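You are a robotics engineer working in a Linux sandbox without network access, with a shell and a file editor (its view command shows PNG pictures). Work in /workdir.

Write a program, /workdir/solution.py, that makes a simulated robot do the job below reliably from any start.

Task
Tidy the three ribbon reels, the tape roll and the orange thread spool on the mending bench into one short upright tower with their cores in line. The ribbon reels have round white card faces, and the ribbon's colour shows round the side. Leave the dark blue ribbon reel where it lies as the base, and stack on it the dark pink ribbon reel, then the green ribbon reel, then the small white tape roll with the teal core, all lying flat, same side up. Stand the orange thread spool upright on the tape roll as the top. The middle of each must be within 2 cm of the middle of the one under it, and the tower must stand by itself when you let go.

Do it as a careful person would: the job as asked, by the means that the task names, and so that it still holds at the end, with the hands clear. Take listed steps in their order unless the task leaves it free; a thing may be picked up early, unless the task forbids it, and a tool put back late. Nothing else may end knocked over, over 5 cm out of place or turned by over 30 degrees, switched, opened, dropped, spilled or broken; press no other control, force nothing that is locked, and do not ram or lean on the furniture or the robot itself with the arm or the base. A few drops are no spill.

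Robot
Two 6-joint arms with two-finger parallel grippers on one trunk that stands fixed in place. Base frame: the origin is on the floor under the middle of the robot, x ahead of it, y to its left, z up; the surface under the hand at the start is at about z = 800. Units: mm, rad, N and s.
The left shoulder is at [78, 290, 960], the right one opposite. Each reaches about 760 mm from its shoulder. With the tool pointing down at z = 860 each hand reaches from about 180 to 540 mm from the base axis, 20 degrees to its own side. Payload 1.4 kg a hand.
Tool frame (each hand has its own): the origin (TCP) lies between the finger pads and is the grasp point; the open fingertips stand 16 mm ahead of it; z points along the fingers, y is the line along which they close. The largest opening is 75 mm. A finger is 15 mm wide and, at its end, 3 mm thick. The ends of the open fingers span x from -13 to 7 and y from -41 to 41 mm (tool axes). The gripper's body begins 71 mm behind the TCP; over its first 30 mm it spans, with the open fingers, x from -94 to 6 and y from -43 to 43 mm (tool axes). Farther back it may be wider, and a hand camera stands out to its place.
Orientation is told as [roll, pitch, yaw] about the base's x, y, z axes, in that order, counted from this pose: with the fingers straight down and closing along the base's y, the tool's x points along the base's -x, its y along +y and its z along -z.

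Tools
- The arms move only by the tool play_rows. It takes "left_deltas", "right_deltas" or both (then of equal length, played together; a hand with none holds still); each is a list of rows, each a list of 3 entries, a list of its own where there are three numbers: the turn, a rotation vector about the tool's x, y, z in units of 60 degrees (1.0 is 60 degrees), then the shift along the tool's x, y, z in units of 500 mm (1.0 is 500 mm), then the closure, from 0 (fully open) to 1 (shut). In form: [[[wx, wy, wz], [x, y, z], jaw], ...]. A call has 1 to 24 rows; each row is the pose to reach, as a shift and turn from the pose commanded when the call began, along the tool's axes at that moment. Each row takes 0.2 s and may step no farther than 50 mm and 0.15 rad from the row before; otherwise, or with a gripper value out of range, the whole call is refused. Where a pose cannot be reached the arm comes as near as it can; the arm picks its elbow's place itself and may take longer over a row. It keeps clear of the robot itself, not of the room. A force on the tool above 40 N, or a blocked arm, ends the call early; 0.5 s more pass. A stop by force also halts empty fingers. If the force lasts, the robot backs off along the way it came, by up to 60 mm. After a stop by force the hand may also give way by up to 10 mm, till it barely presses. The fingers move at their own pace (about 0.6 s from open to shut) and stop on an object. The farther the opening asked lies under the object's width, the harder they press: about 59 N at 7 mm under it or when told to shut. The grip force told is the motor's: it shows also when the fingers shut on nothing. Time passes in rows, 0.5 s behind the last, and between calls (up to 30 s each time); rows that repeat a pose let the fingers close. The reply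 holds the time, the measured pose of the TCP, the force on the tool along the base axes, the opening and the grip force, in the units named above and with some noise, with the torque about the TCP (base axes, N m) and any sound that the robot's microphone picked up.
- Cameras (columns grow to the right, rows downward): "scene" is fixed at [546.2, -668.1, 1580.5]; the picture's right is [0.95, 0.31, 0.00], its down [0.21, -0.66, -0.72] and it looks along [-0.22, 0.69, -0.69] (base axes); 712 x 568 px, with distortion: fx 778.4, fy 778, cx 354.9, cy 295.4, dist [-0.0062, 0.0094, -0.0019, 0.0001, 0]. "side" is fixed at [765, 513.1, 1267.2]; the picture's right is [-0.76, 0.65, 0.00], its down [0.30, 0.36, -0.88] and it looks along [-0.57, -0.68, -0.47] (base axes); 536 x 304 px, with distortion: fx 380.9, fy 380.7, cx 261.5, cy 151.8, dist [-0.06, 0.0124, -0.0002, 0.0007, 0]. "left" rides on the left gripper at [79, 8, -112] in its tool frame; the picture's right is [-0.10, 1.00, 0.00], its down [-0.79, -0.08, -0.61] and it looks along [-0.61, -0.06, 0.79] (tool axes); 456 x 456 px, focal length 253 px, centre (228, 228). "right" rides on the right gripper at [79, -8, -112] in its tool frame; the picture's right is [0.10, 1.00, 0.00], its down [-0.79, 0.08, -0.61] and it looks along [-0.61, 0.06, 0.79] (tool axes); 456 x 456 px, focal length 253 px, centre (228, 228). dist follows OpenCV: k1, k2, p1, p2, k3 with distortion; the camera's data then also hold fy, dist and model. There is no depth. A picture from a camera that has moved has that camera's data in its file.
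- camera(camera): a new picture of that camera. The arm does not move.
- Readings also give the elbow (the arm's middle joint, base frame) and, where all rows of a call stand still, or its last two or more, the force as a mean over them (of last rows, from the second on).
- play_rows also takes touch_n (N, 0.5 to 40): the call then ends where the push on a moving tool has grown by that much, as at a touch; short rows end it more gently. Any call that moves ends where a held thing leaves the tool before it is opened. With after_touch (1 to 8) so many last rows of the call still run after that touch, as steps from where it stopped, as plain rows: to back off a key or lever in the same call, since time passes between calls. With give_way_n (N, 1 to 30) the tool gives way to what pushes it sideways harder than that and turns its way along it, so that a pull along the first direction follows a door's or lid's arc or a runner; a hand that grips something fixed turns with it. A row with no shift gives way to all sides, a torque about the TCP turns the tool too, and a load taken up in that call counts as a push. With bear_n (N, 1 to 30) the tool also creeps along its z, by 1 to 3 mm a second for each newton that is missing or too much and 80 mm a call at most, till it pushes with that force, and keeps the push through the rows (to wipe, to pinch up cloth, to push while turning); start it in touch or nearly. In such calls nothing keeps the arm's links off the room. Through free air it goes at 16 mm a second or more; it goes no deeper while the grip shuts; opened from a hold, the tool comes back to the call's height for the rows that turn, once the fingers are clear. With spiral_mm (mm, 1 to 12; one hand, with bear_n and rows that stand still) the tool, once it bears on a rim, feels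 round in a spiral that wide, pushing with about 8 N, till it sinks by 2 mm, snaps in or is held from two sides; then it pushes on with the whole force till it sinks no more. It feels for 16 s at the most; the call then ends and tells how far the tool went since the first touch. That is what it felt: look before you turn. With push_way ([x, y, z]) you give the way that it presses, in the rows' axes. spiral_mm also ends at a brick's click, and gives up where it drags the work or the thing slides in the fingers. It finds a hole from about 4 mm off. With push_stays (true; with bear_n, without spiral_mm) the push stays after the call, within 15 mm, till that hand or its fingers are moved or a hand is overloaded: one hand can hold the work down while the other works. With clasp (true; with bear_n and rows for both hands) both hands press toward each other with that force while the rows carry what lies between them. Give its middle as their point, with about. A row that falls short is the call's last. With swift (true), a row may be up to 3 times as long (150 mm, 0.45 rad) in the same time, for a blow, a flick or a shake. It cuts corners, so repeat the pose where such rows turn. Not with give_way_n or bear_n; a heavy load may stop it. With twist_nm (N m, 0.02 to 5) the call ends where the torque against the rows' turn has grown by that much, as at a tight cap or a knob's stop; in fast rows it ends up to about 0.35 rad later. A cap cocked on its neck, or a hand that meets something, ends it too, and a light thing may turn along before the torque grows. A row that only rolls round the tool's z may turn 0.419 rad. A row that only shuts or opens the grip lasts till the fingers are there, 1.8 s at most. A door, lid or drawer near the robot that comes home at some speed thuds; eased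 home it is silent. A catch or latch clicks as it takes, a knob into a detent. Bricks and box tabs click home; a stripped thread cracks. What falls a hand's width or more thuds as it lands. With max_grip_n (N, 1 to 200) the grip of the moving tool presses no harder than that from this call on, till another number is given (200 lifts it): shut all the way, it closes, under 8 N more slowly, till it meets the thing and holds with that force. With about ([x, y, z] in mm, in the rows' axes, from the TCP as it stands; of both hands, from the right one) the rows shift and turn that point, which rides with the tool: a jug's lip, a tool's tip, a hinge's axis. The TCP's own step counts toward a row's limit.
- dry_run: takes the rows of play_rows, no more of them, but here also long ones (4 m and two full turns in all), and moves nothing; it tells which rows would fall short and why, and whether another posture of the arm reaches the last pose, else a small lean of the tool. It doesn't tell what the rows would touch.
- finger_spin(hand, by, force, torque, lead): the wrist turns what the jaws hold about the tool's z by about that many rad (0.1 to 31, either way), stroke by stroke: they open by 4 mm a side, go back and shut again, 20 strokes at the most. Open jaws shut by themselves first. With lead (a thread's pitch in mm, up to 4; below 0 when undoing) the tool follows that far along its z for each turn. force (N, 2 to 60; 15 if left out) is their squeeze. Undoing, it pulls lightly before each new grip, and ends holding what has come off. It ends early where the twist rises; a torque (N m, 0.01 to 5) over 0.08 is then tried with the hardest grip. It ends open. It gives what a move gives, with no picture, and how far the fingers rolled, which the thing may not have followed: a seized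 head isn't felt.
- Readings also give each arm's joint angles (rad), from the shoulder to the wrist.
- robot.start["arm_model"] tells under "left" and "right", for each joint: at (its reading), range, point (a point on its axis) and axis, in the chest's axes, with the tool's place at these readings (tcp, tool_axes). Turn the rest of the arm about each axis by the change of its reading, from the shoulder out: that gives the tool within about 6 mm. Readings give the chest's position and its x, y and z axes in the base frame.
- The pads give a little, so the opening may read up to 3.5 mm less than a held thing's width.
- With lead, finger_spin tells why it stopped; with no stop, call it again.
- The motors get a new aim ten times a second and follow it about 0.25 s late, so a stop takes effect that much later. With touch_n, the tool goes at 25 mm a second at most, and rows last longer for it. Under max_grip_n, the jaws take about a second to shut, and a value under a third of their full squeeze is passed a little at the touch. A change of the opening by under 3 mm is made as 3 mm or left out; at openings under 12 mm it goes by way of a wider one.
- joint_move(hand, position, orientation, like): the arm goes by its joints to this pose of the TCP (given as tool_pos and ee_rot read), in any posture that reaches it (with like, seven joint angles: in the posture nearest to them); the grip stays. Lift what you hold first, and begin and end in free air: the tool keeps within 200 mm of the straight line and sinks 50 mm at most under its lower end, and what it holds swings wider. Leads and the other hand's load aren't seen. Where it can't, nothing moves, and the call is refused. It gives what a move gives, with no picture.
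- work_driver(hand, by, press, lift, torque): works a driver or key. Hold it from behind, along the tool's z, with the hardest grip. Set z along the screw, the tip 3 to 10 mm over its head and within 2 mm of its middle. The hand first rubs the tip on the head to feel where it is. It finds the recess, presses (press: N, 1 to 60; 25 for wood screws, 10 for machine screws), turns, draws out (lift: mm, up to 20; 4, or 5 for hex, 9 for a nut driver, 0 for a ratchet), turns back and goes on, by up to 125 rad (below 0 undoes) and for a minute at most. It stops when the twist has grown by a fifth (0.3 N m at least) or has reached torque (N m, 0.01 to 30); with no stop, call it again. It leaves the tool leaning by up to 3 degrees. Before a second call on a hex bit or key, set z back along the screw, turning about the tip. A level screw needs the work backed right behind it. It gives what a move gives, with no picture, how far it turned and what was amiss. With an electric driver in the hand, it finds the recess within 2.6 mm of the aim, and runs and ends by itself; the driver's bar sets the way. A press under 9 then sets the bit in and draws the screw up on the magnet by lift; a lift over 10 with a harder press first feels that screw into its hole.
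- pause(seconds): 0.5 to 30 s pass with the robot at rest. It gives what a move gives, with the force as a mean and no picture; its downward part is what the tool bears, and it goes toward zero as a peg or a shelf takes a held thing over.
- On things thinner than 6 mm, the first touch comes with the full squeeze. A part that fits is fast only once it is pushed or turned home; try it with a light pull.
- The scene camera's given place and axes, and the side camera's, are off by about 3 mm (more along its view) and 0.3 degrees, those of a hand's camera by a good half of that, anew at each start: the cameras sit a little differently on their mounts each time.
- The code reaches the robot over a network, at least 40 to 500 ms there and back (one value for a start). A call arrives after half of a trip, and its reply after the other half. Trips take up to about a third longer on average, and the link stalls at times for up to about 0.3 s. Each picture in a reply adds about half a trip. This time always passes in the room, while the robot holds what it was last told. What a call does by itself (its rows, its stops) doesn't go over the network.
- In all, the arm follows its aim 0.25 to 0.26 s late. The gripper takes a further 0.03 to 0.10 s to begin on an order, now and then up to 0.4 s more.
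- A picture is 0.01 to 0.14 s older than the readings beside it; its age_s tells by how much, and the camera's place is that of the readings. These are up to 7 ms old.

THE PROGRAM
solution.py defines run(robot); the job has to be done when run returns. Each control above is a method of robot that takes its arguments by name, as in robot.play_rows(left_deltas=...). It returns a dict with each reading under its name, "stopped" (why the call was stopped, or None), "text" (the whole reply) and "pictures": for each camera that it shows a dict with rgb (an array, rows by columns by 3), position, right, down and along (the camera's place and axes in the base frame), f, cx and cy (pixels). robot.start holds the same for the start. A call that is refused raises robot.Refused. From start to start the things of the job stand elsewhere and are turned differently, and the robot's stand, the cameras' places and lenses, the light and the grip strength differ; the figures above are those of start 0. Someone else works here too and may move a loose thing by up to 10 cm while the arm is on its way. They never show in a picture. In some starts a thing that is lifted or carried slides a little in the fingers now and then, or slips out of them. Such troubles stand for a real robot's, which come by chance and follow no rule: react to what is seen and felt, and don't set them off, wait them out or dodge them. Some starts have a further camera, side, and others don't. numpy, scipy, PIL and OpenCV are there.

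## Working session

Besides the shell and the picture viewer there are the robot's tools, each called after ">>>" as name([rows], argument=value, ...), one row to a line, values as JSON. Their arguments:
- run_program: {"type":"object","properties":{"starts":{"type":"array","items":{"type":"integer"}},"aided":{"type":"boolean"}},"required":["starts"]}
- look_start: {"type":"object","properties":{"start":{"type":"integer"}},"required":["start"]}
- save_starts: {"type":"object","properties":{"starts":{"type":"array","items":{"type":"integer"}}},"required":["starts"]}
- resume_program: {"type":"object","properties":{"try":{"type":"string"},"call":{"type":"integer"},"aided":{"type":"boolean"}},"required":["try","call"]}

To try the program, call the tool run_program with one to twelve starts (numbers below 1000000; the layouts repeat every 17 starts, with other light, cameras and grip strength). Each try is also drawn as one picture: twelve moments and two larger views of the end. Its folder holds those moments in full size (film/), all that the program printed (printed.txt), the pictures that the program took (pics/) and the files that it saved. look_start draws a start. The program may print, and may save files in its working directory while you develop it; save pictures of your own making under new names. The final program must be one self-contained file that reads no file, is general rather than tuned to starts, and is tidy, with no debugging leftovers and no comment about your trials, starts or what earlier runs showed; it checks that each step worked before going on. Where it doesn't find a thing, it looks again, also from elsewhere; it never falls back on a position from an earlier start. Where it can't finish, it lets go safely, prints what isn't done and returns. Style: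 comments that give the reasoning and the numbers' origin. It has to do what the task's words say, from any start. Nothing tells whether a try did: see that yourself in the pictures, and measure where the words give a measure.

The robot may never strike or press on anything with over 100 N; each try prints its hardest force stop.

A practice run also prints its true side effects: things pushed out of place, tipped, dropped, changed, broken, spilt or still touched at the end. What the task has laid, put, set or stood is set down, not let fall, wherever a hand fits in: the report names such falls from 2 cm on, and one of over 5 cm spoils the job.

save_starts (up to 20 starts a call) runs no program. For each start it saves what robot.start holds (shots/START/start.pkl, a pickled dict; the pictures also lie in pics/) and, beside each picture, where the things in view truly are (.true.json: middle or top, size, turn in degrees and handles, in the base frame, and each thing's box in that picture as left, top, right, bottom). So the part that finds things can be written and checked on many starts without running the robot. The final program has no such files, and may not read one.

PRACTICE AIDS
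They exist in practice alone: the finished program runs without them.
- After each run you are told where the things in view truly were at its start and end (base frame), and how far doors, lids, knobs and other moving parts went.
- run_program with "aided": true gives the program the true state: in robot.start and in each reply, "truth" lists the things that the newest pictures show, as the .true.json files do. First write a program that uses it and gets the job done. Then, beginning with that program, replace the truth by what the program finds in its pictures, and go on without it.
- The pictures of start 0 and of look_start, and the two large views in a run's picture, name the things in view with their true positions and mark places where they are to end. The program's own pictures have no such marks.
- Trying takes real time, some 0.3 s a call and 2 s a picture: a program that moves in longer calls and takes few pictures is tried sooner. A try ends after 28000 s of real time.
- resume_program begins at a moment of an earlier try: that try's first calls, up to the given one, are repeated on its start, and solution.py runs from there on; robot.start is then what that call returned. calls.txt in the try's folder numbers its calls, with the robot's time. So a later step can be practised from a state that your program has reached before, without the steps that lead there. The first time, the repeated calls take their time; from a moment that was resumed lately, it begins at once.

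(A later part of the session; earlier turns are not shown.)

```bash
cd /workdir && cat p2_arm.py
```

```text
# ---------------------------------------------------------------- the hand's shape

FULL_OPENING = 75.0
FINGERS_DOWN = np.diag([-1.0, 1.0, -1.0])
# Sections through a finger, triangulated from hand pictures at two openings:
# tool z, the x of the edge far from the camera, thickness. The near edge is straight.
FINGER_SECTIONS = np.array([(16, -6, 3.5), (10, -12, 4.5), (-2, -21, 6), (-18, -35, 10),
                            (-32, -51, 16), (-44, -66, 21), (-59, -94, 25), (-68, -94, 25)])
FINGER_NEAR_EDGE = 6.5
# The finger's outline as the hand camera sees it, from the pad's far edge over the
# tip to the back: tool x, distance out from the pad, tool z.
FINGER_OUTLINE = np.array([(-27.9, 0, -9.8), (-21.1, 0, -1.8), (-13.5, 0, 5.6), (-10.1, 0, 9.9),
                           (-5.8, 0, 13.2), (-1.0, 0, 15.5), (5.4, 0.2, 16.0), (5.4, 3.0, 16.0),
                           (6.3, 4.4, 8.4), (6.4, 5.2, 3.3), (6.3, 6.6, -4.9), (6.5, 8.6, -12.9),
                           (6.6, 11.0, -20.2), (6.5, 16.0, -32.5), (6.5, 20.9, -43.2)])
DARK = ((1.0, 0.0, 0.0), -1)


def hand_turn(yaw, tilt):
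    """The tool's axes with the fingers leaning out from the vertical toward yaw, closing level."""
    return turn(yaw * UP) @ turn([0.0, -tilt, 0.0]) @ FINGERS_DOWN


def heading(axes):
    return unit(np.cross(axes[:, 1], UP))


def finger_points(opening, side):
    return np.array([(x, side * (opening / 2 + y), z) for z, far, thick in FINGER_SECTIONS
                     for x in np.linspace(far, FINGER_NEAR_EDGE, 2 + int(-far / 16)) for y in (0, thick)])


def hand_points(opening, camera):
    """Points on the surface of the fingers, gripper, wrist motor and camera, in tool axes."""
    body = [(x, y, z) for x in np.linspace(-94, 6, 6) for y in np.linspace(-50, 50, 6) for z in (-71, -101)]
    motor = [(x, y, z) for x in (-80, -120) for y in (-35, 0, 35) for z in (-134, -200)]
    housing = camera + [6, 0, -8] + 18 * np.vstack([ring(8), ring(8)[:, ::-1], ring(8)[:, [0, 2, 1]]])
    stalk = np.linspace([-10, 0, -140], camera, 7)
    return np.vstack([finger_points(opening, -1), finger_points(opening, 1), body, motor, housing, stalk])


# ---------------------------------------------------------------- one arm

class Halted(Exception):
    """A move ended early: the hand met something or lost what it held."""


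class Arm:
    """Moves one hand in true poses, as far as its camera has shown the readings' error."""

    # How far each joint stays behind its aim before friction lets it follow (rad),
    # from comparing readings with commands.
    PLAY = np.array([3.5, 9.5, 8.5, 7.0, 2.5, 5.0]) * 1e-3
    # The elbow keeps this much bend, as near the stretched arm the hand goes astray.
    LEAST_BEND, MOST_BEND = 0.3, 2.6
    # The wrist's pitch joint meets its stop at 1.78 rad between forearm and hand.
    MOST_PITCH = 1.72

    def __init__(self, robot, hand):
        self.robot, self.hand = robot, hand
        start = robot.start
        model = start["arm_model"][hand]
        at, axis = np.array(model["point"]), np.array(model["axis"])
        wrist = at[6] + axis[6] * ((at[5] - at[6]) @ axis[6])
        self.base = np.array(start["chest position"]) + [at[0, 0], at[0, 1], at[1, 2]]
        self.shoulder_out = apart(at[0], at[1])
        self.upper, self.fore, self.link = np.linalg.norm(
            np.diff([at[1], at[3], at[4], wrist], axis=0), axis=1)
        self.wrist = np.array(model["tool_axes"]) @ (wrist - model["tcp"])
        self.side = np.sign(self.base[1])

        self.shift, self.skew = np.zeros(3), np.eye(3)
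        self.take(start)
        self.aim = self.reading
        self.jaw = 0.0
        self.parked = False
        picture = start["pictures"].get(hand) or self.picture()
        place, axes = self.reading
        self.camera = axes.T @ (picture["position"] - place)
        self.camera_axes = axes.T @ np.column_stack([picture[k] for k in ("right", "down", "along")])
        self.calibrated = self.calibrate(picture)

    # ---- readings

    def take(self, reply):
        self.reading = (np.array(reply[self.hand + "_tool_pos"]),
                        Rotation.from_euler("xyz", reply[self.hand + "_ee_rot"]).as_matrix() @ FINGERS_DOWN)
        self.opening = reply[self.hand + "_grip_width"]

    @property
    def place(self):
        return self.reading[0] + self.shift

    @property
    def axes(self):
        return self.reading[1] @ self.skew

    def correct(self, seen, foot):
        """Learn the readings' error from a thing that truly stands upright at foot."""
        level = turn(swing(seen.axis, UP))
        self.shift = foot - level @ (seen.foot - self.place) - self.reading[0]
        self.skew = self.reading[1].T @ level @ self.axes

    def to_tool(self, body):
        return Body(body.shape, self.axes.T @ (body.foot - self.place), self.axes.T @ body.axis)

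    def from_tool(self, body):
        return Body(body.shape, self.place + self.axes @ body.foot, self.axes @ body.axis)

    # ---- kinematics: a swivel, three pitch joints, then a sideways and a rolling wrist joint

    def joints(self, place, axes):
        """Joint angles for a pose, and how much stretch (mm) is left; negative if out of reach."""
        wrist = place + axes @ self.wrist - self.base
        swivel = np.arctan2(wrist[1], wrist[0])
        pitch, sideways, roll = Rotation.from_matrix(
            turn(-swivel * UP) @ axes @ FINGERS_DOWN).as_euler("YXZ")
        out = np.hypot(wrist[0], wrist[1]) + self.link * np.sin(pitch) - self.shoulder_out
        high = wrist[2] + self.link * np.cos(pitch)
        span = np.hypot(out, high)
        bend = np.arccos(np.clip((span ** 2 - self.upper ** 2 - self.fore ** 2)
                                 / (2 * self.upper * self.fore), -1, 1))
        lift = np.arctan2(high, out) + np.arctan2(self.fore * np.sin(bend),
                                                  self.upper + self.fore * np.cos(bend))
        flex = lift - bend + pitch + np.pi / 2
        spare = (self.upper + self.fore) * np.cos(self.LEAST_BEND / 2) - span
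        if bend > self.MOST_BEND or flex > self.MOST_PITCH or abs(roll) > 1.9:
            spare = min(spare, -1.0)
        return np.array([swivel, lift, bend, flex, sideways, roll]), spare

    def pose(self, joints):
        swivel, lift, bend, flex, sideways, roll = joints
        slopes = lift - np.array([0.0, bend, bend + flex])
        lengths = np.array([self.upper, self.fore, self.link])
        wrist = turn(swivel * UP) @ [self.shoulder_out + lengths @ np.cos(slopes), 0, lengths @ np.sin(slopes)]
        axes = turn(swivel * UP) @ Rotation.from_euler(
            "YXZ", [-slopes[2] - np.pi / 2, sideways, roll]).as_matrix() @ FINGERS_DOWN
        return self.base + wrist - axes @ self.wrist, axes

    def as_read(self, place, axes):
        return place - self.shift, axes @ self.skew.T

    def spare(self, place, axes):
        return self.joints(*self.as_read(place, axes))[1]

    def bearing(self, place):
        return np.arctan2(place[1] - self.base[1], place[0] - self.base[0])

    # ---- moving

    def play(self, aims, **options):
        """Send aims as rows, each relative to the aim that stood when its call began."""
        for first in range(0, len(aims), 24):
            place, axes = self.aim
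            batch = aims[first:first + 24]
            rows = [[(turn_vector(axes.T @ r) / np.radians(60)).tolist(),
                     (axes.T @ (p - place) / 500).tolist(), self.jaw] for p, r in batch]
            reply = self.robot.play_rows(**{self.hand + "_deltas": rows}, **options)
            self.take(reply)
            self.aim = self.reading if reply["stopped"] else batch[-1]
            if reply["stopped"]:
                raise Halted(reply["stopped"])

    def follow(self, path, step):
        """Go through true poses in straight lines, at most step mm a row, aiming past the friction."""
        self.parked = False
        poses = [self.reading]
        for place, axes in (self.as_read(*pose) for pose in path):
            start, turned = poses[-1]
            rotation = turn_vector(axes @ turned.T)
            count = int(max(np.linalg.norm(place - start) / step, np.linalg.norm(rotation) / 0.09)) + 1
            poses += [(start + (place - start) * part, turn(rotation * part) @ turned)
                      for part in np.arange(1, count + 1) / count]
        angles = np.array([self.joints(*pose)[0] for pose in poses])
        lag = self.joints(*self.aim)[0] - angles[0]
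        # A joint that has stuck beyond its usual play keeps that lead through a small
        # correction, but no more than twice the play, so a blocked hand does not push hard.
        small = np.linalg.norm(poses[-1][0] - poses[0][0]) < 8
        lead = np.clip(lag, -2 * self.PLAY, 2 * self.PLAY) * small
        aims = []
        for before, now in zip(angles, angles[1:]):
            lag = np.clip(lag + 6 * (now - before), np.minimum(lead, -self.PLAY), np.maximum(lead, self.PLAY))
            aim = now + lag
            aim[2] = max(aim[2], self.LEAST_BEND / 2)
            aims.append(self.pose(aim))
        self.play(aims + aims[-1:])

    def go(self, place, axes, step=8.0, within=1.0, tries=3):
        """Move to a true pose and repeat while the readings are off by more than within."""
        for _ in range(tries):
            self.follow([(place, axes)], step)
            if np.linalg.norm(place - self.place) < within:
                break

    def set_jaws(self, opening, **options):
        self.jaw = float(1 - opening / FULL_OPENING)
        self.play([self.aim] * 4, **options)

    def renew_aim(self):
        """In free air: command an outright pose, as after a stop the aim is known only roughly."""
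        place, axes = self.reading
        angles = Rotation.from_matrix(axes @ FINGERS_DOWN).as_euler("xyz")
        try:
            self.take(self.robot.joint_move(hand=self.hand, position=place.tolist(), orientation=angles.tolist()))
            self.aim = (place, axes)
        except self.robot.Refused:
            pass

    # ---- the hand's camera

    def picture(self):
        return self.robot.camera(camera=self.hand)["pictures"][self.hand]

    def calibrate(self, picture):
        """Find where the camera truly sits from the fingers' outlines; tell whether they were clear."""
        starts, ends = FINGER_OUTLINE[:-1], FINGER_OUTLINE[1:]
        points = np.vstack([starts + (ends - starts) * part for part in (0.2, 0.4, 0.6, 0.8)])
        points = points + [0, self.opening / 2, 0]
        directions = np.tile(ends - starts, (4, 1))
        sides = np.repeat([1, -1], len(points))[:, None]
        points, directions = (np.vstack([a, a * [1, -1, 1]]) for a in (points, directions))
        view = View(picture, self.camera.copy(), self.camera_axes)
        for reach in (8.0, 6.0, 4.0, 3.0, 2.0, 2.0):
            pixels = view.project(points)
            normals = (view.project(points + 0.01 * directions) - pixels)[:, ::-1] * [1, -1] * sides
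            normals /= np.linalg.norm(normals, axis=1, keepdims=True)
            offsets, contrasts = edge_offsets(view, pixels, normals, DARK, reach)
            slopes, step = -pixel_gradients(view, points, normals), np.zeros(3)
            for _ in range(4):
                weights = (contrasts > 0.2) / (1 + ((offsets - slopes @ step) / (0.5 * reach)) ** 2) ** 2
                step = np.linalg.solve(slopes.T * weights @ slopes + 0.1 * np.eye(3), slopes.T @ (weights * offsets))
            view.eye += step
        if np.mean((np.abs(offsets) < 1.0) & (contrasts > 0.2)) < 0.7:
            return False
        self.camera = view.eye
        return True

    def look(self):
        picture = self.picture()
        if not self.calibrated and self.jaw < 0.5:
            self.calibrated = self.calibrate(picture)
        place, axes, opening = self.place, self.axes, self.opening
        view = View(picture, place + axes @ self.camera, axes @ self.camera_axes)
        fingers = np.zeros(view.rgb.shape[:2], np.uint8)
        for side in (-1, 1):
            corners = view.project(place + finger_points(opening, side) @ axes.T)
            cv2.fillConvexPoly(fingers, cv2.convexHull(np.round(corners).astype(np.int32)), 1)
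        fingers = cv2.dilate(fingers, np.ones((5, 5), np.uint8))
        # The rack that drives the fingers crosses the picture from this row on.
        rack = view.project(place + axes @ [FINGER_NEAR_EDGE, 0, -55])[1]

        def covered(points):
            pixels = view.project(points)
            column, row = np.clip(pixels, 0, np.array(fingers.shape[::-1]) - 1).astype(int).T
            # The camera sits between the fingers, so they hide nothing that lies between them.
            outside = np.abs((points - place) @ axes[:, 1]) > opening / 2 + 1
            return (row > rack) | (outside & (fingers[row, column] > 0))

        view.covered = covered
        return view
```

```bash
cd /workdir && cat p3_world.py p4_plan.py
```

```text
# ---------------------------------------------------------------- what lies where

# The part of the bench that is searched: all that the two arms can reach.
BENCH_MIDDLE, BENCH_SPAN = np.array([510.0, 0.0, BENCH_Z]), (300.0, 440.0)
# A true outline has three quarters of its points or more on edges, a chance one under 0.6.
GOOD_SUPPORT = 0.65
# Directions of the ribbons' hues against their own white faces.
RIBBON_HUES = {"blue reel": unit(np.array([-0.2, 1.0])), "pink reel": np.array([1.0, 0.0]),
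               "green reel": unit(np.array([-0.6, -1.0]))}


def is_real(view, found, others=()):
    """Whether a fitted outline is well supported and has the thing's colours."""
    body = found.body
    if found.support < GOOD_SUPPORT or found.count < 30:
        return False
    if body.shape is SPOOL:
        colours = side_colours(view, body, others)[0]
        return len(colours) > 0 and hue(np.median(colours, axis=0)) @ [1, -1] > 0.8
    white = face_colour(view, body, 0.78 * body.shape.radius, others)
    if white is None or hue(white) @ [1, -1] > 0.4:
        return False
    core = face_colour(view, body, 0.25 * body.shape.radius, others)
    return body.shape is REEL or (core is not None and hue(core, white)[0] < -0.15)


def sightings(view, shape, level, centre, span, others=(), by_hand=False):
    """Upright things of a shape on a level, nearest to centre first.

    A hand camera's pose is too uncertain to fix their height or the vertical.
    """
    slack, lean = ((15, 15, 15), 0.08) if by_hand else ((10, 10, 0.3), 0.003)
    bodies = []
    for foot in likely_places(view, shape, level, centre, span, 6):
        near = [other for other in others if apart(other.foot, foot) > 15 or abs(other.foot[2] - level) > 5]
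        found = fit(view, Body(shape, foot, UP), slack, lean, near)
        if is_real(view, found, near) and all(apart(found.body.foot, b.foot) > shape.radius for b in bodies):
            bodies.append(found.body)
    return sorted(bodies, key=lambda body: apart(body.foot, centre))


def ribbon_votes(view, body, others=()):
    """How much a reel looks like each of the three; about 0.4 for the right one in a clear view."""
    colours, area = side_colours(view, body, others)
    white = face_colour(view, body, 0.78 * REEL.radius, others)
    if white is None or not len(colours):
        return np.zeros(len(REELS))
    tint = hue(np.median(colours, axis=0), white)
    return np.array([tint @ RIBBON_HUES[name] for name in REELS]) * min(1.0, area / 80)


def bare_bench_end(view):
    """How far ahead bare wood is seen in front of the sewing machine, which spans the middle."""
    xs, ys = np.arange(400.0, 900.0, 2.0), np.arange(-140.0, 141.0, 10.0)
    grid = np.stack(np.meshgrid(xs, ys, [BENCH_Z]), axis=-1)[:, :, 0]
    seen = view.shows(grid.reshape(-1, 3)).reshape(grid.shape[:2])
    # Wood is much redder than it is blue (0.6 and more); the cream machine is not (under 0.35).
    wood = seen & (hue(view.sample(view.project(grid))) @ [1, -1] > 0.48)
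    wood = cv2.erode(wood.astype(np.uint8), np.ones((1, 3), np.uint8)) > 0
    ends = []
    for line in wood:
        bare = xs[line]
        # Wood that shows again after a gap as deep as the machine lies behind it.
        breaks = np.flatnonzero(np.diff(bare) > 150)
        if len(bare):
            ends.append(bare[breaks[0]] if len(breaks) else bare[-1])
    return float(np.percentile(ends, 60)) if len(ends) > 8 else 0.0


class Bench:
    """What is known of the things, in the frame of the scene camera."""

    def __init__(self, robot):
        self.robot = robot
        self.cameras = [name for name in ("scene", "side") if name in robot.start["pictures"]]
        self.at = {}
        # The tower, from the base up.
        self.tower = ORDER[:1]
        # Reels whose ribbon a hand camera has seen from close by.
        self.confirmed = set()
        # Nothing tall stands nearer than this x: the sewing machine's front.
        self.wall = 0.0

    def others(self, *names):
        return [body for name, body in self.at.items() if name not in names]

    def loose(self):
        return [name for name in ORDER if name not in self.tower[1:] and (name != ORDER[0] or len(self.tower) == 1)]

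    def fixed_views(self):
        for name in self.cameras:
            yield View(self.robot.camera(camera=name)["pictures"][name])

    def measure_wall(self, views):
        ends = [bare_bench_end(view) for view in views]
        # The first view shares its error with the things' places; another counts where it sees farther.
        self.wall = max([self.wall, ends[0] - 3] + [end - 15 for end in ends[1:]])

    def survey(self, views, thorough=False):
        """Find the loose things anew; return the names of those that no view showed."""
        wanted = self.loose()
        stack = [self.at[name] for name in self.tower if name not in wanted]
        seen = {shape: [] for shape in (REEL, TAPE, SPOOL)}
        for view, by_hand in views:
            for shape, entries in seen.items():
                if not any(SHAPES[name] is shape for name in wanted):
                    continue
                bodies = sightings(view, shape, BENCH_Z, BENCH_MIDDLE, BENCH_SPAN, stack, by_hand)
                bodies = [b for b in bodies if all(apart(b.foot, part.foot) > REEL.radius for part in stack)]
                for body in bodies:
                    votes = (ribbon_votes(view, body, stack + [b for b in bodies if b is not body])
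                             if shape is REEL else np.zeros(len(REELS)))
                    same = [entry for entry in entries if apart(entry[0], body.foot) < (50 if by_hand else 30)]
                    if same:
                        same[0][1] += votes
                    else:
                        entries.append([np.r_[body.foot[:2], BENCH_Z], votes])
            missing = self.name_sightings(wanted, seen)
            if not missing and not thorough:
                break
        self.wall = max([self.wall] + [body.foot[0] + body.shape.radius + 5 for body in self.at.values()])
        return missing

    def name_sightings(self, wanted, seen):
        """Give each wanted thing the sighting that suits its colour and its last place best."""
        def suits(name, entry):
            if entry is None:
                return -0.1
            stayed = name in self.at and apart(entry[0], self.at[name].foot) < 20
            colour = entry[1][REELS.index(name)] if name in REELS else 0.0
            return colour + stayed * (2.0 if name in self.confirmed else 0.1)

        missing = []
        for shape, entries in seen.items():
            names = [name for name in wanted if SHAPES[name] is shape]
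            best = max(permutations(entries + [None] * len(names), len(names)),
                       key=lambda choice: sum(map(suits, names, choice)))
            for name, entry in zip(names, best):
                if entry is None:
                    missing.append(name)
                    continue
                if name in self.at and apart(entry[0], self.at[name].foot) >= 20:
                    self.confirmed.discard(name)
                self.at[name] = Body(shape, entry[0], UP)
        return missing

    def confirm_reel(self, name, votes):
        """Take a close look at the ribbon into account; tell whether the reel is the one it was taken for."""
        if votes.max() < 0.2:
            return True
        truly = REELS[int(np.argmax(votes))]
        if truly != name:
            if truly not in self.loose() or truly not in self.at:
                return True
            self.at[name], self.at[truly] = self.at[truly], self.at[name]
            self.confirmed.discard(name)
        self.confirmed.add(truly)
        return truly == name


# ---------------------------------------------------------------- choosing grips and ways

# ahead: how far in front of the TCP the thing's core crosses the fingers.
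# tips: height of the fingertips over the thing's underside. opening: the jaws before and
# after the grip. A reel is held by its upper face's rim, which then lies at the TCP; the
# low tape roll only reaches the fingers' ends; the spool is held just above its middle.
Grip = namedtuple("Grip", "ahead tips opening")
GRIPS = {REEL: Grip(2.0, 4.5, FULL_OPENING), TAPE: Grip(11.0, 2.5, 62.0), SPOOL: Grip(0.0, 14.0, 56.0)}
# Firm for things of a few grams, yet gentle on card.
GRIP_FORCE = 12.0
# Heights over the final pose from which the hand first looks before a grip and a set-down.
LOOK_HEIGHT, OFFER_HEIGHT = 65.0, 35.0
# The hand leans outward: that lengthens its reach, keeps the gripper's body off the sewing
# machine and shows the camera the ribbon. Beyond 55 degrees the camera would touch the bench.
TILTS = np.radians(np.arange(20, 56, 5))
YAWS = np.radians(np.arange(-60, 61, 10))
# The least room that the hand must have beside everything that it is not to touch.
LEAST_ROOM = 4.0

Plan = namedtuple("Plan", "cost arm pick_axes place_axes")


def grip_place(shape, foot, axes):
    """Where the TCP belongs to hold a thing standing at foot."""
    grip = GRIPS[shape]
    tip_drop = -(axes @ [FINGER_NEAR_EDGE, 0, FINGER_SECTIONS[0, 0]])[2]
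    return foot - grip.ahead * axes[:, 2] * [1, 1, 0] + (grip.tips + tip_drop) * UP


def raised(place, axes, height):
    """A place on the way in: up, and a little back, since the reach shrinks with height."""
    return place + height * (UP - 0.35 * heading(axes))


def room(points, obstacles, wall):
    """Least distance from points to the obstacles and the sewing machine."""
    # The machine's bed is 46 mm high; above it only knobs come within 10 mm of its front.
    least = np.min(wall + 10 * (points[:, 2] > BENCH_Z + 55) - points[:, 0])
    for body in obstacles:
        centre, (radius, half) = middle(body), extent(body)
        aside = np.linalg.norm(points[:, :2] - centre[:2], axis=1) - radius
        above = points[:, 2] - centre[2] - half
        gaps = np.hypot(np.maximum(aside, 0), np.maximum(above, 0)) + np.minimum(np.maximum(aside, above), 0)
        least = min(least, gaps.min())
    return least


def extent(body):
    """Radius and half height of an upright cylinder round a body."""
    upright, lying = abs(body.axis[2]), np.hypot(*body.axis[:2])
    radius, half = body.shape.radius, body.shape.height / 2
    return np.hypot(radius, half * lying), half * upright + radius * lying


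def best_yaw(arm, shape, foot, tilt, height, obstacles, wall):
    """Cost and tool axes of the best way to come down on foot with a tilt; None if there is none."""
    hand = hand_points(GRIPS[shape].opening, arm.camera)
    options = []
    for yaw in YAWS:
        axes = hand_turn(arm.bearing(foot) + yaw, tilt)
        place = grip_place(shape, foot, axes)
        stops = [raised(place, axes, h) for h in np.linspace(0, height, 4)]
        spare = min(arm.joints(stop, axes)[1] for stop in (stops[0], stops[-1]))
        if spare < 4:
            continue
        points = hand @ axes.T
        camera_over_bench = place[2] + points[hand[:, 0] > 40, 2].min() - BENCH_Z
        gap = min(camera_over_bench, room(np.vstack([stop + points for stop in stops]), obstacles, wall))
        if gap >= LEAST_ROOM:
            cost = max(0, 22 - gap) ** 2 / 20 + max(0, 22 - spare) ** 2 / 40 + 3 * yaw ** 2
            options.append((cost, axes))
    return min(options, key=lambda option: option[0], default=None)


def plan_transfer(arms, shape, source, target, at_source, at_target, wall):
    """The best arm and hand turns to take a thing from source to target; None if there is none.

    The tilt is the same at both ends, so that the thing stays level; being round, it may be turned.
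    """
    plans = []
    for arm in arms:
        for tilt in TILTS:
            pick = best_yaw(arm, shape, source, tilt, LOOK_HEIGHT, at_source, wall)
            place = pick and best_yaw(arm, shape, target, tilt, OFFER_HEIGHT + 10, at_target, wall)
            if place:
                plans.append(Plan(pick[0] + place[0] + 12 * (tilt - np.radians(25)) ** 2, arm, pick[1], place[1]))
    return min(plans, key=lambda plan: plan.cost, default=None)


def way(arm, goal, goal_axes, load, obstacles, wall, margin):
    """Poses from where the hand is to goal, rising only as far as needed to pass over things.

    load is what the hand holds, in tool axes, or None.
    """
    start, start_axes = arm.place, arm.axes
    points = hand_points(arm.opening, arm.camera)
    if load:
        rim = load.shape.radius * ring(16) @ turn(swing(UP, load.axis)).T
        points = np.vstack([points, load.foot, load.foot + rim, top(load) + rim])
    rotation = turn_vector(goal_axes @ start_axes.T)
    parts = np.linspace(0, 1, int(max(apart(start, goal) / 15, np.linalg.norm(rotation) / 0.08)) + 2)
    places = start + np.outer(parts, goal - start)
    turns = [turn(rotation * part) @ start_axes for part in parts]
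    for place, axes in zip(places, turns):
        offsets = points @ axes.T
        place[2] = max(place[2], BENCH_Z + margin - offsets[:, 2].min())
        for body in obstacles:
            centre, (radius, half) = middle(body), extent(body)
            over = np.linalg.norm((place + offsets - centre)[:, :2], axis=1) < radius + margin
            if over.any():
                place[2] = max(place[2], centre[2] + half + margin - offsets[over, 2].min())
    # Climb and sink at 45 degrees at most, so that the trailing arm cuts no corner.
    places[:, 2] = np.max(places[:, 2] - 15 * np.abs(np.subtract.outer(range(len(parts)), range(len(parts)))), axis=1)
    for place, axes in zip(places, turns):
        inward = unit((arm.base - place) * [1, 1, 0])
        for _ in range(30):
            if arm.spare(place, axes) >= 0 and room(place + points @ axes.T, [], wall) >= 0:
                break
            if apart(place, arm.base) < 350:
                break
            place += 3 * inward
    return list(zip(places, turns)) + [(goal, goal_axes)]
```

```bash
cd /workdir && cat p5_task.py devwrap.py dev.py t6.py
```

```text
# ---------------------------------------------------------------- the job

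class Setback(Exception):
    """A step did not work out; the job looks at the bench again and goes on from what it sees."""


def note(*words):
    print(*[np.round(w, 1) if isinstance(w, (np.ndarray, float)) else w for w in words])


class Job:
    def __init__(self, robot):
        self.robot = robot
        self.arms = [Arm(robot, hand) for hand in ("left", "right")]
        self.bench = Bench(robot)
        # While a thing is held: the arm, the thing's name and its body in tool axes.
        self.holder = self.held_name = self.held = None

    # ---- getting about

    def travel(self, arm, goal, axes, leave_out=()):
        load = self.held if arm is self.holder else None
        arm.follow(way(arm, goal, axes, load, self.bench.others(*leave_out), self.bench.wall,
                       20.0 if load else 30.0), 18.0 if load else 30.0)

    def park(self, arm):
        """Beside the work and above everything, out of the other arm's and the cameras' way."""
        if not arm.parked:
            place = np.array([290.0, 440.0 * arm.side, BENCH_Z + 170])
            self.travel(arm, place, hand_turn(arm.bearing(place), np.radians(10)))
            arm.renew_aim()
            arm.parked = True

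    # ---- looking

    def survey(self):
        missing = self.bench.survey((view, False) for view in self.bench.fixed_views())
        if missing:
            for arm in self.arms:
                self.park(arm)
            missing = self.bench.survey((view, False) for view in self.bench.fixed_views())
        note("survey", {n: np.round(b.foot).tolist() for n, b in self.bench.at.items()}, "missing", missing, "wall", self.bench.wall)
        return missing

    def see(self, arm, view, name, hiding=(), first=False):
        """Fit a resting thing in a hand picture and correct the arm's pose by it."""
        body = self.bench.at[name]
        others = self.bench.others(name, self.held_name) + list(hiding)
        found = None if first else fit(view, body, 4.0, 0.02, others)
        if found is None or not is_real(view, found, others):
            near = sightings(view, body.shape, body.foot[2], body.foot, (40, 40), others, by_hand=True)
            # Arm and scene camera together are off by less than this; more means that it was moved.
            if not near or apart(near[0].foot, body.foot) > 25:
                raise Setback(f"the {name} is not where it was")
            found = fit(view, near[0], 10.0, 0.08, others, 2.0)
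        note("  see", name, "off", found.body.foot - body.foot, "lean", np.degrees(swing(found.body.axis, UP)), "sup", round(found.support * 100), found.count)
        if name in REELS and name not in self.bench.confirmed:
            if not self.bench.confirm_reel(name, ribbon_votes(view, found.body, others)):
                raise Setback(f"what was taken for the {name} has another ribbon")
        arm.correct(found.body, body.foot)

    def see_held(self, arm, view):
        """Fit the held thing in a hand picture, since it may have slid in the fingers."""
        guess = arm.from_tool(self.held)
        found = fit(view, guess, 5.0, 0.1)
        if found.support < 0.8:
            for slide, pivot in [(s, p) for s in (0, 8, 16) for p in (0, -0.3, 0.3)]:
                axis = turn(pivot * arm.axes[:, 1]) @ guess.axis
                foot = middle(guess) - slide * UP - axis * guess.shape.height / 2
                found = max(found, fit(view, Body(guess.shape, foot, axis), 8.0, 0.3, first_reach=8.0),
                            key=lambda f: f.support)
        note("  held off", found.body.foot - guess.foot, "lean", np.degrees(swing(found.body.axis, UP)), "sup", round(found.support * 100), found.count, "w", arm.opening)
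        if found.support >= GOOD_SUPPORT - 0.1:
            self.held = arm.to_tool(found.body)

    def check_hold(self, arm):
        if arm.opening < 1.5 * self.held.shape.radius:
            raise Setback(f"the {self.held_name} is not in the fingers")

    # ---- picking up

    def pick(self, arm, name, axes):
        body = self.bench.at[name]
        shape, grip = body.shape, GRIPS[body.shape]
        place = grip_place(shape, body.foot, axes)
        arm.shift[:2] = 0
        arm.jaw = 1 - grip.opening / FULL_OPENING
        self.travel(arm, raised(place, axes, LOOK_HEIGHT), axes)
        self.see(arm, arm.look(), name, first=True)

        # Line up with the fingertips just over the thing, where a sideways step still harms nothing.
        over = raised(place, axes, shape.height - grip.tips + 8)
        for _ in range(5):
            arm.go(over, axes, tries=2)
            self.see(arm, arm.look(), name)
            note("  over", (arm.place - over) @ np.column_stack([heading(axes), axes[:, 1], UP]))
            if abs((arm.place - over) @ axes[:, 1]) < 1.0 and np.linalg.norm(arm.place - over) < 4:
                break
        for _ in range(3):
            arm.go(place, axes, step=6.0, tries=1)
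            self.see(arm, arm.look(), name)
            miss = arm.place - place
            note("  at", miss @ np.column_stack([heading(axes), axes[:, 1], UP]))
            if abs(miss[2]) < 1.5 and apart(arm.place, place) < 2.5:
                break
        if abs(miss[2]) > 4 or apart(arm.place, place) > 6:
            raise Setback(f"the fingers did not get down beside the {name}")

        self.holder, self.held_name, self.held = arm, name, arm.to_tool(body)
        arm.set_jaws(0.0, max_grip_n=GRIP_FORCE)
        self.check_hold(arm)
        arm.go(raised(arm.place, axes, 25.0), axes, step=6.0, tries=1)
        self.check_hold(arm)
        self.see_held(arm, arm.look())

    # ---- setting down

    def offer(self, arm, foot, axes):
        """The hand's pose, near axes, that stands the held thing upright at foot."""
        level = swing(axes @ self.held.axis, UP)
        for part in (1.0, 0.5, 0.0):
            turned = turn(level * part) @ axes
            place = foot - turned @ self.held.foot
            if arm.spare(place, turned) > 0:
                break
        return place, turned

    def stack(self, arm, axes):
        name, under = self.held_name, self.bench.tower[-1]
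        foot = top(self.bench.at[under])
        arm.shift[:2] = 0
        self.travel(arm, *self.offer(arm, raised(foot, axes, OFFER_HEIGHT), axes), leave_out=[name])
        for look, height in enumerate((10.0, 0.0)):
            self.check_hold(arm)
            view = arm.look()
            self.see_held(arm, view)
            self.see(arm, view, under, [arm.from_tool(self.held)], first=look == 0)
            arm.go(*self.offer(arm, raised(foot, axes, height), axes), step=5.0, tries=2)
        view = arm.look()
        self.see_held(arm, view)
        note("  release at", arm.from_tool(self.held).foot - foot)
        self.bench.at[name] = Body(self.held.shape, np.r_[arm.from_tool(self.held).foot[:2], foot[2]], UP)
        self.let_go(arm)
        self.see(arm, arm.look(), name)
        self.bench.tower.append(name)

    def let_go(self, arm):
        shape = self.held.shape
        arm.set_jaws(GRIPS[shape].opening)
        self.holder = self.held_name = self.held = None
        axes = arm.axes
        arm.go(raised(arm.place, axes, shape.height + 15), axes, step=6.0, tries=1)

    # ---- the whole

    def transfer(self, name):
        bench = self.bench
        body, target = bench.at[name], top(bench.at[bench.tower[-1]])
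        plan = plan_transfer(self.arms, body.shape, body.foot, target, bench.others(name),
                             bench.others(name, *bench.tower), bench.wall)
        note("PLAN", name, plan.arm.hand, "cost", float(plan.cost), "tilt", np.degrees(np.arccos(-plan.pick_axes[2, 2])))
        for arm in self.arms:
            if arm is not plan.arm:
                self.park(arm)
        self.pick(plan.arm, name, plan.pick_axes)
        self.stack(plan.arm, plan.place_axes)

    def build(self):
        views = [View(self.robot.start["pictures"][name]) for name in self.bench.cameras]
        self.bench.measure_wall(views)
        self.bench.survey([(view, False) for view in views], thorough=True)
        for arm in self.arms:
            arm.renew_aim()
        for name in ORDER[1:]:
            self.survey()
            self.transfer(name)
        for arm in self.arms:
            self.park(arm)


def run(robot):
    Job(robot).build()


import pickle, traceback
_run = run
def run(robot):
    log = [('start', None, robot.start)]
    class W:
        start = robot.start; Refused = robot.Refused
        def __getattr__(s, n):
            def f(**k):
                r = getattr(robot, n)(**k); log.append((n, k, r))
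                if r.get('stopped'): print('   STOP', len(log) - 1, r['stopped'])
                if 'sound' in r.get('text', '') or 'heard' in r.get('text', ''): print('   SOUND', len(log) - 1, [l for l in r['text'].split('\n') if 'sound' in l or 'heard' in l])
                if 'truth' in r and n == 'camera' and k['camera'] in ('left', 'right'):
                    print('      #%d' % (len(log) - 1), [(t['centre'], t.get('tilt')) for t in r['truth'] if t['name'] in ('ribbon reel', 'surgical tape roll', 'thread spool') and (t['foot_top_z'][0] > 801 or t.get('tilt'))])
                return r
            return f
    import io, contextlib
    buf = io.StringIO()
    try:
        with contextlib.redirect_stdout(buf):
            try: _run(W())
            except Exception: print('CRASH', traceback.format_exc())
    finally:
        open('out.txt', 'w').write(buf.getvalue())
        pickle.dump(log, open('log.pkl', 'wb'))
        print(buf.getvalue()[-200:])
import pickle,numpy as np,cv2
np.set_printoptions(precision=2,suppress=True,linewidth=200)
def load(run): return pickle.load(open(f'runs/{run}/log.pkl','rb'))
def pics(log,names=('left','right')):
    last=log[0][2]
    for n,k,r in log:
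        if 'time_s' in r: last=r
        for c,p in r.get('pictures',{}).items():
            if c in names: yield c,p,last,r.get('truth')
def sheet(ims,cols,path,scale=1):
    ims=list(ims); h=max(i.shape[0] for i in ims); w=max(i.shape[1] for i in ims)
    ims=[cv2.copyMakeBorder(i,0,h-i.shape[0],0,w-i.shape[1],cv2.BORDER_CONSTANT) for i in ims]
    while len(ims)%cols: ims.append(np.zeros_like(ims[0]))
    a=np.vstack([np.hstack(ims[i:i+cols]) for i in range(0,len(ims),cols)])
    if scale!=1: a=cv2.resize(a,None,fx=scale,fy=scale,interpolation=cv2.INTER_CUBIC if scale>1 else cv2.INTER_AREA)
    cv2.imwrite(path,np.ascontiguousarray(a[:,:,::-1]))
import json,lib as L
SH={'ribbon reel':'REEL','surgical tape roll':'TAPE','thread spool':'SPOOL'}
def bodies(truth):
    out=[]
    for t in truth:
        if t['name'] in SH:
            s=getattr(L,SH[t['name']]); out.append((L.Body(s,np.array([*t['centre'][:2],t['foot_top_z'][0]],float),L.UP),t))
    return out
def draw(view,bs,sc=2,img=None,col=(255,0,255),others=()):
    im=cv2.resize(np.clip(view.rgb,0,255).astype(np.uint8),None,fx=sc,fy=sc,interpolation=cv2.INTER_CUBIC) if img is None else img
    for b in bs:
        e=L.match_edges(view,b,others,2.)
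        if e is None: continue
        for p,o,c in zip(view.project(e[0]),e[2],e[3]):
            cv2.circle(im,tuple(np.round((p+.5)*sc-.5).astype(int).tolist()),1,col if abs(o)<1 and c>.06 else (255,0,0),-1)
    return im
from dev import *
import sys,time
class R:
    def __init__(s,st): s.start=st
for s in map(int,sys.argv[1:]):
    st=pickle.load(open(f'shots/{s}/start.pkl','rb'))
    B=bodies(json.load(open(f'shots/{s}/pics/000_scene.true.json'))['things'])
    j=L.Job(R(st)); b=j.bench; t0=time.time()
    views=[L.View(st['pictures'][c]) for c in b.cameras]; b.measure_wall(views); m=b.survey([(v,False) for v in views],True)
    err=[round(L.apart(b.at[n].foot,B[i][0].foot)) for n,i in zip(L.ORDER,(1,0,2,3,4))]
    o=[]; t1=time.time()
    for n in L.ORDER[1:]:
        tg=L.top(b.at[b.tower[-1]])
        p=L.plan_transfer(j.arms,L.SHAPES[n],b.at[n].foot,tg,b.others(n),b.others(n,*b.tower),b.wall)
        yw=lambda ax,f:round(np.degrees(np.arctan2(*L.heading(ax)[1::-1])-p.arm.bearing(f)))
        o.append(p and (p.arm.hand[0],round(p.cost),round(np.degrees(np.arccos(-p.pick_axes[2,2]))),yw(p.pick_axes,b.at[n].foot),yw(p.place_axes,tg)))
        b.at[n]=L.Body(L.SHAPES[n],tg,L.UP); b.tower.append(n)
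    print(s,m,err,round(b.wall),o,'%.1f %.1f'%(t1-t0,time.time()-t1))
```

>>> run_program(starts=[0,5], aided=true)

```text
start 0: the program ran to its end; ended at 70 s after 56 calls; force stops 0; side effects: ribbon is still touched; picture: runs/004_start0/film.png
truly, at the start (base frame, mm): ribbon reel middle [382.0, -164.0, 812.0], turned -126.0 degrees; ribbon reel middle [572.0, 57.0, 812.0], turned -132.0 degrees; ribbon reel middle [335.0, 121.0, 812.0], turned -74.0 degrees; surgical tape roll middle [486.0, 142.0, 806.0], turned -13.0 degrees; thread spool middle [526.0, -29.0, 825.0], turned 74.0 degrees; sewing start button middle [695.0, 190.0, 970.0], slid to -0.0 (shut 0.0, open 3.0); leather tag middle [580.0, -290.0, 802.0], turned 87.0 degrees; eyelet press plunger middle [680.0, -390.0, 984.0], slid to -0.0 (shut 0.0, open 29.0); notions chest top left drawer middle [470.0, -478.0, 634.0], slid to 0.0 (shut 0.0, open 384.0); cloth patch middle [606.0, 353.0, 801.0], its own corners [[670.0, 284.0, 801.0], [672.0, 412.0, 802.0], [546.0, 420.0, 803.0], [543.0, 292.0, 802.0]], 100% lying open; wound bobbin middle [692.0, 190.0, 852.0], turned 90.0 degrees; sewing speed dial middle [672.0, -95.0, 1010.0], turned to 60.0 degrees (shut 0.0, open 120.0); empty bobbin middle [600.0, -210.0, 806.0], turned 90.0 degrees
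truly, at the end (base frame, mm): ribbon reel middle [562.0, 61.0, 836.0], turned -87.0 degrees; ribbon reel middle [572.0, 57.0, 812.0], turned -132.0 degrees; ribbon reel middle [556.0, 66.0, 867.0], turned -56.0 degrees; surgical tape roll middle [486.0, 142.0, 806.0], turned -13.0 degrees; thread spool middle [526.0, -29.0, 825.0], turned 74.0 degrees; wound bobbin middle [692.0, 190.0, 852.0], turned 90.0 degrees; sewing machine power switch middle [671.0, -95.0, 882.0], turned to -0.0 degrees (shut 0.0, open 36.0); sewing machine middle [750.0, 50.0, 948.0], turned -90.0 degrees; sewing start button middle [695.0, 190.0, 970.0], slid to -0.0 (shut 0.0, open 3.0); sewing speed dial middle [672.0, -95.0, 1010.0], turned to 60.0 degrees (shut 0.0, open 120.0); presser foot middle [760.0, 217.0, 920.0], slid to 0.1 (shut 0.0, open 26.0); empty bobbin middle [600.0, -210.0, 806.0], turned 90.0 degrees; empty bobbin middle [650.0, -210.0, 806.0], turned 90.0 degrees; cloth patch middle [606.0, 353.0, 801.0], its own corners [[670.0, 284.0, 801.0], [672.0, 412.0, 802.0], [546.0, 420.0, 803.0], [543.0, 292.0, 802.0]], 100% lying open; empty bobbin middle [700.0, -210.0, 806.0], turned 90.0 degrees; sewing machine handwheel middle [750.0, -162.0, 1020.0], turned to 0.0 degrees (shut 0.0, open 360.0)
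truly, parts that move: sewing start button slides from 0 (shut) to 3 (open) mm: -0 at the start, -0 to -0 on the way, -0 at the end; eyelet press plunger slides from 0 (shut) to 29 (open) mm: -0 at the start, -0 to -0 on the way, -0 at the end; notions chest top left drawer slides from 0 (shut) to 384 (open) mm: 0 at the start, 0 to 0 on the way, 0 at the end; sewing speed dial turns from 0 (shut) to 120 (open) degrees: 60 at the start, 60 to 60 on the way, 60 at the end; sewing machine power switch turns from 0 (shut) to 36 (open) degrees: -0 at the start, -0 to -0 on the way, -0 at the end; sewing machine handwheel turns from 0 (shut) to 360 (open) degrees: 0 at the start, 0 to 0 on the way, 0 at the end; bobbin winder lever turns from 0 (shut) to 36 (open) degrees: -0 at the start, -0 to -0 on the way, -0 at the end; presser foot slides from 0 (shut) to 26 (open) mm: 0.1 at the start, 0.1 to 0.1 on the way, 0.1 at the end
^^^^^^^^^^^^^^^^^^^^^^^^^^^^^^^^^^^^^^^^^^^^^^^^^^^^
  File "solution.py", line 913, in see
    raise Setback(f"the {name} is not where it was")
<run_path>.Setback: the pink reel is not where it was

start 5: the program ran to its end; ended at 32 s after 22 calls; force stops 0; side effects: ribbon is still touched; picture: runs/004_start5/film.png
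truly, at the start (base frame, mm): ribbon reel middle [347.0, -151.0, 812.0], turned 95.0 degrees; ribbon reel middle [342.0, 37.0, 812.0], turned -33.0 degrees; ribbon reel middle [445.0, 153.0, 812.0], turned 98.0 degrees; surgical tape roll middle [417.0, 240.0, 806.0], turned 60.0 degrees; thread spool middle [506.0, -87.0, 825.0], turned 7.0 degrees; empty bobbin middle [650.0, -210.0, 806.0], turned 90.0 degrees; leather tag middle [630.0, -290.0, 802.0], turned 87.0 degrees; sewing speed dial middle [722.0, -95.0, 1010.0], turned to 60.0 degrees (shut 0.0, open 120.0); sewing machine power switch middle [721.0, -95.0, 882.0], turned to -0.0 degrees (shut 0.0, open 36.0); empty bobbin middle [700.0, -210.0, 806.0], turned 90.0 degrees
truly, at the end (base frame, mm): ribbon reel middle [334.0, 43.0, 870.0], turned 109.0 degrees; ribbon reel middle [342.0, 37.0, 812.0], turned -33.0 degrees; ribbon reel middle [445.0, 153.0, 812.0], turned 98.0 degrees; surgical tape roll middle [417.0, 240.0, 806.0], turned 60.0 degrees; thread spool middle [506.0, -87.0, 825.0], turned 7.0 degrees; leather tag middle [630.0, -290.0, 802.0], turned 87.0 degrees; notions chest top left drawer middle [520.0, -478.0, 634.0], slid to 0.0 (shut 0.0, open 384.0); sewing machine power switch middle [721.0, -95.0, 882.0], turned to -0.0 degrees (shut 0.0, open 36.0); empty bobbin middle [650.0, -210.0, 806.0], turned 90.0 degrees; sewing speed dial middle [722.0, -95.0, 1010.0], turned to 60.0 degrees (shut 0.0, open 120.0); wound bobbin middle [742.0, 190.0, 852.0], turned 90.0 degrees; eyelet press plunger middle [730.0, -390.0, 984.0], slid to -0.0 (shut 0.0, open 29.0); sewing start button middle [745.0, 190.0, 970.0], slid to -0.0 (shut 0.0, open 3.0)
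truly, parts that move: sewing speed dial turns from 0 (shut) to 120 (open) degrees: 60 at the start, 60 to 60 on the way, 60 at the end; sewing machine power switch turns from 0 (shut) to 36 (open) degrees: -0 at the start, -0 to -0 on the way, -0 at the end; notions chest top left drawer slides from 0 (shut) to 384 (open) mm: 0 at the start, 0 to 0 on the way, 0 at the end; eyelet press plunger slides from 0 (shut) to 29 (open) mm: -0 at the start, -0 to -0 on the way, -0 at the end; sewing start button slides from 0 (shut) to 3 (open) mm: -0 at the start, -0 to -0 on the way, -0 at the end
^^^^^^^^^^^^^^^^^^^^^^^^^^^^^^^^^^^^^^^^^^^^^^^^^^^^
  File "solution.py", line 913, in see
    raise Setback(f"the {name} is not where it was")
<run_path>.Setback: the blue reel is not where it was
```

```bash
cd /workdir && cat runs/004_start0/out.txt | cut -c1-220; echo; cat runs/004_start5/out.txt | cut -c1-220; ls runs/004_start0 runs/004_start0/pics
```

```text
survey {'blue reel': [572.0, 59.0, 800.0], 'pink reel': [381.0, -165.0, 800.0], 'green reel': [333.0, 123.0, 800.0], 'tape roll': [485.0, 146.0, 800.0], 'spool': [526.0, -28.0, 800.0]} missing [] wall 645.0
PLAN pink reel left cost 0.5 tilt 35.0
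      #7 []
  see pink reel off [ -3.  -15.1  13. ] lean [ 2.8  1.4 -0. ] sup 96 121
      #10 []
  see pink reel off [-0.3 -0.7  0.8] lean [-0.   0.1  0. ] sup 93 125
  over [-2.7  0.2 -5.4]
      #13 []
  see pink reel off [2.9 1.  0.4] lean [ 0.3  0.2 -0. ] sup 93 125
  over [-1.9 -1.4 -3.4]
      #16 []
  see pink reel off [0.4 0.7 0.8] lean [ 0.2 -0.2  0. ] sup 95 127
  over [-0.1 -0.2 -0.1]
      #18 []
  see pink reel off [-0.2 -0.2 -0.9] lean [-0.1  0.   0. ] sup 93 126
  at [0.6 0.8 3.3]
      #20 []
  see pink reel off [-0.7 -0.9 -0.1] lean [ 0.2  0.1 -0. ] sup 96 130
  at [ 0.4 -0.1 -1.2]
      #23 [([376.0, -154.0, 830.0], 1)]
  held off [ 0.3 -1.1  1.8] lean [-0.6 -0.2  0. ] sup 85 102 w 63.4
      #26 [([557.0, 68.0, 874.0], 0)]
  held off [ 5.2 -2.4 -7.6] lean [-0.8 -7.6  0. ] sup 68 87 w 63.4
  see blue reel off [-0.9 -6.1 -3.7] lean [ 0.1 -0.6  0. ] sup 97 103
      #29 [([561.0, 63.0, 850.0], 7)]
  held off [ 0.4 -0.2 -0. ] lean [-0. -0.  0.] sup 62 80 w 63.4
  see blue reel off [-0.4 -3.   2.2] lean [ 0.6  0.7 -0. ] sup 96 95
      #32 [([561.0, 62.0, 839.0], 8)]
  held off [0.1 0.1 0. ] lean [-0.6 -0.5  0. ] sup 63 81 w 63.4
  release at [-1.8  2.3 -4.9]
      #35 [([562.0, 61.0, 836.0], 0)]
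  see pink reel off [-8.8  1.5 -0.7] lean [-0.8 -0.7  0. ] sup 81 108
survey {'blue reel': [572.0, 59.0, 800.0], 'pink reel': [570.0, 62.0, 824.0], 'green reel': [333.0, 123.0, 800.0], 'tape roll': [484.0, 136.0, 800.0], 'spool': [526.0, -28.0, 800.0]} missing [] wall 645.0
PLAN green reel left cost 0.5 tilt 35.0
      #39 [([562.0, 61.0, 836.0], 0)]
  see green reel off [ -0.1 -10.3  -2.6] lean [-0.3  0.   0. ] sup 98 125
      #42 [([562.0, 61.0, 836.0], 0)]
  see green reel off [ 0.8 -0.5 -0.3] lean [ 0.2  0.2 -0. ] sup 98 130
  over [-3.  -0.2 -1.4]
      #44 [([562.0, 61.0, 836.0], 0)]
  see green reel off [ 0.6 -0.  -0.3] lean [ 0.2  0.1 -0. ] sup 96 129
  at [-3.  -0.8 -1.2]
      #46 [([562.0, 61.0, 836.0], 0)]
  see green reel off [0.7 0.8 0.2] lean [-0.1  0.   0. ] sup 99 132
  at [-1.4 -0.8 -1.8]
      #48 [([562.0, 61.0, 836.0], 0)]
  see green reel off [-0.1  0.3  0.5] lean [-0.1 -0.   0. ] sup 99 133
  at [ 1.4 -0.7  0.2]
      #51 [([562.0, 61.0, 836.0], 0), ([327.0, 127.0, 836.0], 0)]
  held off [-0.3 -0.7 -1. ] lean [ 0.1 -0.1  0. ] sup 97 126 w 64.8
      #53 [([562.0, 61.0, 836.0], 0), ([557.0, 69.0, 895.0], 0)]
  held off [ 0.2 -0.3 -0.1] lean [ 0.3 -0.1  0. ] sup 74 96 w 64.8
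  see pink reel off [-9.  -4.1  0.9] lean [ 0.1 -0.8  0. ] sup 86 89
      #56 [([562.0, 61.0, 836.0], 0), ([556.0, 66.0, 867.0], 2)]
  held off [-0.4  0.3  0. ] lean [-0.6 -0.7  0. ] sup 71 93 w 64.8
CRASH Traceback (most recent call last):
  File "solution.py", line 1063, in run
    try: _run(W())
         ~~~~^^^^^
  File "solution.py", line 1041, in run
    Job(robot).build()
    ~~~~~~~~~~~~~~~~^^
  File "solution.py", line 1035, in build
    self.transfer(name)
    ~~~~~~~~~~~~~^^^^^^
  File "solution.py", line 1025, in transfer
    self.stack(plan.arm, plan.place_axes)
    ~~~~~~~~~~^^^^^^^^^^^^^^^^^^^^^^^^^^^
  File "solution.py", line 996, in stack
    self.see(arm, view, under, [arm.from_tool(self.held)], first=look == 0)
    ~~~~~~~~^^^^^^^^^^^^^^^^^^^^^^^^^^^^^^^^^^^^^^^^^^^^^^^^^^^^^^^^^^^^^^^
  File "solution.py", line 913, in see
    raise Setback(f"the {name} is not where it was")
<run_path>.Setback: the pink reel is not where it was


survey {'blue reel': [347.0, 40.0, 800.0], 'pink reel': [352.0, -148.0, 800.0], 'green reel': [450.0, 157.0, 800.0], 'tape roll': [422.0, 244.0, 800.0], 'spool': [511.0, -85.0, 800.0]} missing [] wall 683.0
PLAN pink reel left cost 0.0 tilt 25.0
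      #7 []
  see pink reel off [-5.1  7.6 -3.8] lean [-1.5 -3.1  0. ] sup 99 120
      #10 []
  see pink reel off [1.9 1.7 1.1] lean [-0.   0.2  0. ] sup 97 120
  over [ 2.1 -2.3  0.6]
      #13 []
  see pink reel off [ 0.  -0.4  0.4] lean [ 0.3 -0.2  0. ] sup 96 119
  over [-1.4  0.3  0.4]
      #15 []
  see pink reel off [ 0.1 -0.3 -0.8] lean [ 0.1  0.  -0. ] sup 97 124
  at [-0.3  0.3  2.5]
      #17 []
  see pink reel off [ 0.1  0.3 -0.2] lean [ 0.1  0.1 -0. ] sup 98 126
  at [ 1.3  0.1 -0.3]
      #20 [([341.0, -142.0, 831.0], 0)]
  held off [-0.  -0.2  0.2] lean [-0.3 -0.2  0. ] sup 89 110 w 64.9
      #22 [([334.0, 43.0, 870.0], 0)]
  held off [ 0.1 -0.3 -0.1] lean [-0.1 -0.   0. ] sup 85 105 w 64.9
CRASH Traceback (most recent call last):
  File "solution.py", line 1063, in run
    try: _run(W())
         ~~~~^^^^^
  File "solution.py", line 1041, in run
    Job(robot).build()
    ~~~~~~~~~~~~~~~~^^
  File "solution.py", line 1035, in build
    self.transfer(name)
    ~~~~~~~~~~~~~^^^^^^
  File "solution.py", line 1025, in transfer
    self.stack(plan.arm, plan.place_axes)
    ~~~~~~~~~~^^^^^^^^^^^^^^^^^^^^^^^^^^^
  File "solution.py", line 996, in stack
    self.see(arm, view, under, [arm.from_tool(self.held)], first=look == 0)
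    ~~~~~~~~^^^^^^^^^^^^^^^^^^^^^^^^^^^^^^^^^^^^^^^^^^^^^^^^^^^^^^^^^^^^^^^
  File "solution.py", line 913, in see
    raise Setback(f"the {name} is not where it was")
<run_path>.Setback: the blue reel is not where it was

runs/004_start0:
calls.txt
film
film.png
log.pkl
out.txt
pics
printed.txt
solution.py

runs/004_start0/pics:
000_left.json
000_left.png
000_right.json
000_right.png
000_scene.json
000_scene.png
000_side.json
000_side.png
003_scene.json
003_scene.png
008_left.json
008_left.png
011_left.json
011_left.png
015_left.json
015_left.png
018_left.json
018_left.png
020_left.json
020_left.png
023_left.json
023_left.png
026_left.json
026_left.png
030_left.json
030_left.png
033_left.json
033_left.png
037_left.json
037_left.png
041_left.json
041_left.png
042_scene.json
042_scene.png
043_side.json
043_side.png
046_left.json
046_left.png
049_left.json
049_left.png
052_left.json
052_left.png
054_left.json
054_left.png
056_left.json
056_left.png
060_left.json
060_left.png
062_left.json
062_left.png
066_left.json
066_left.png
```

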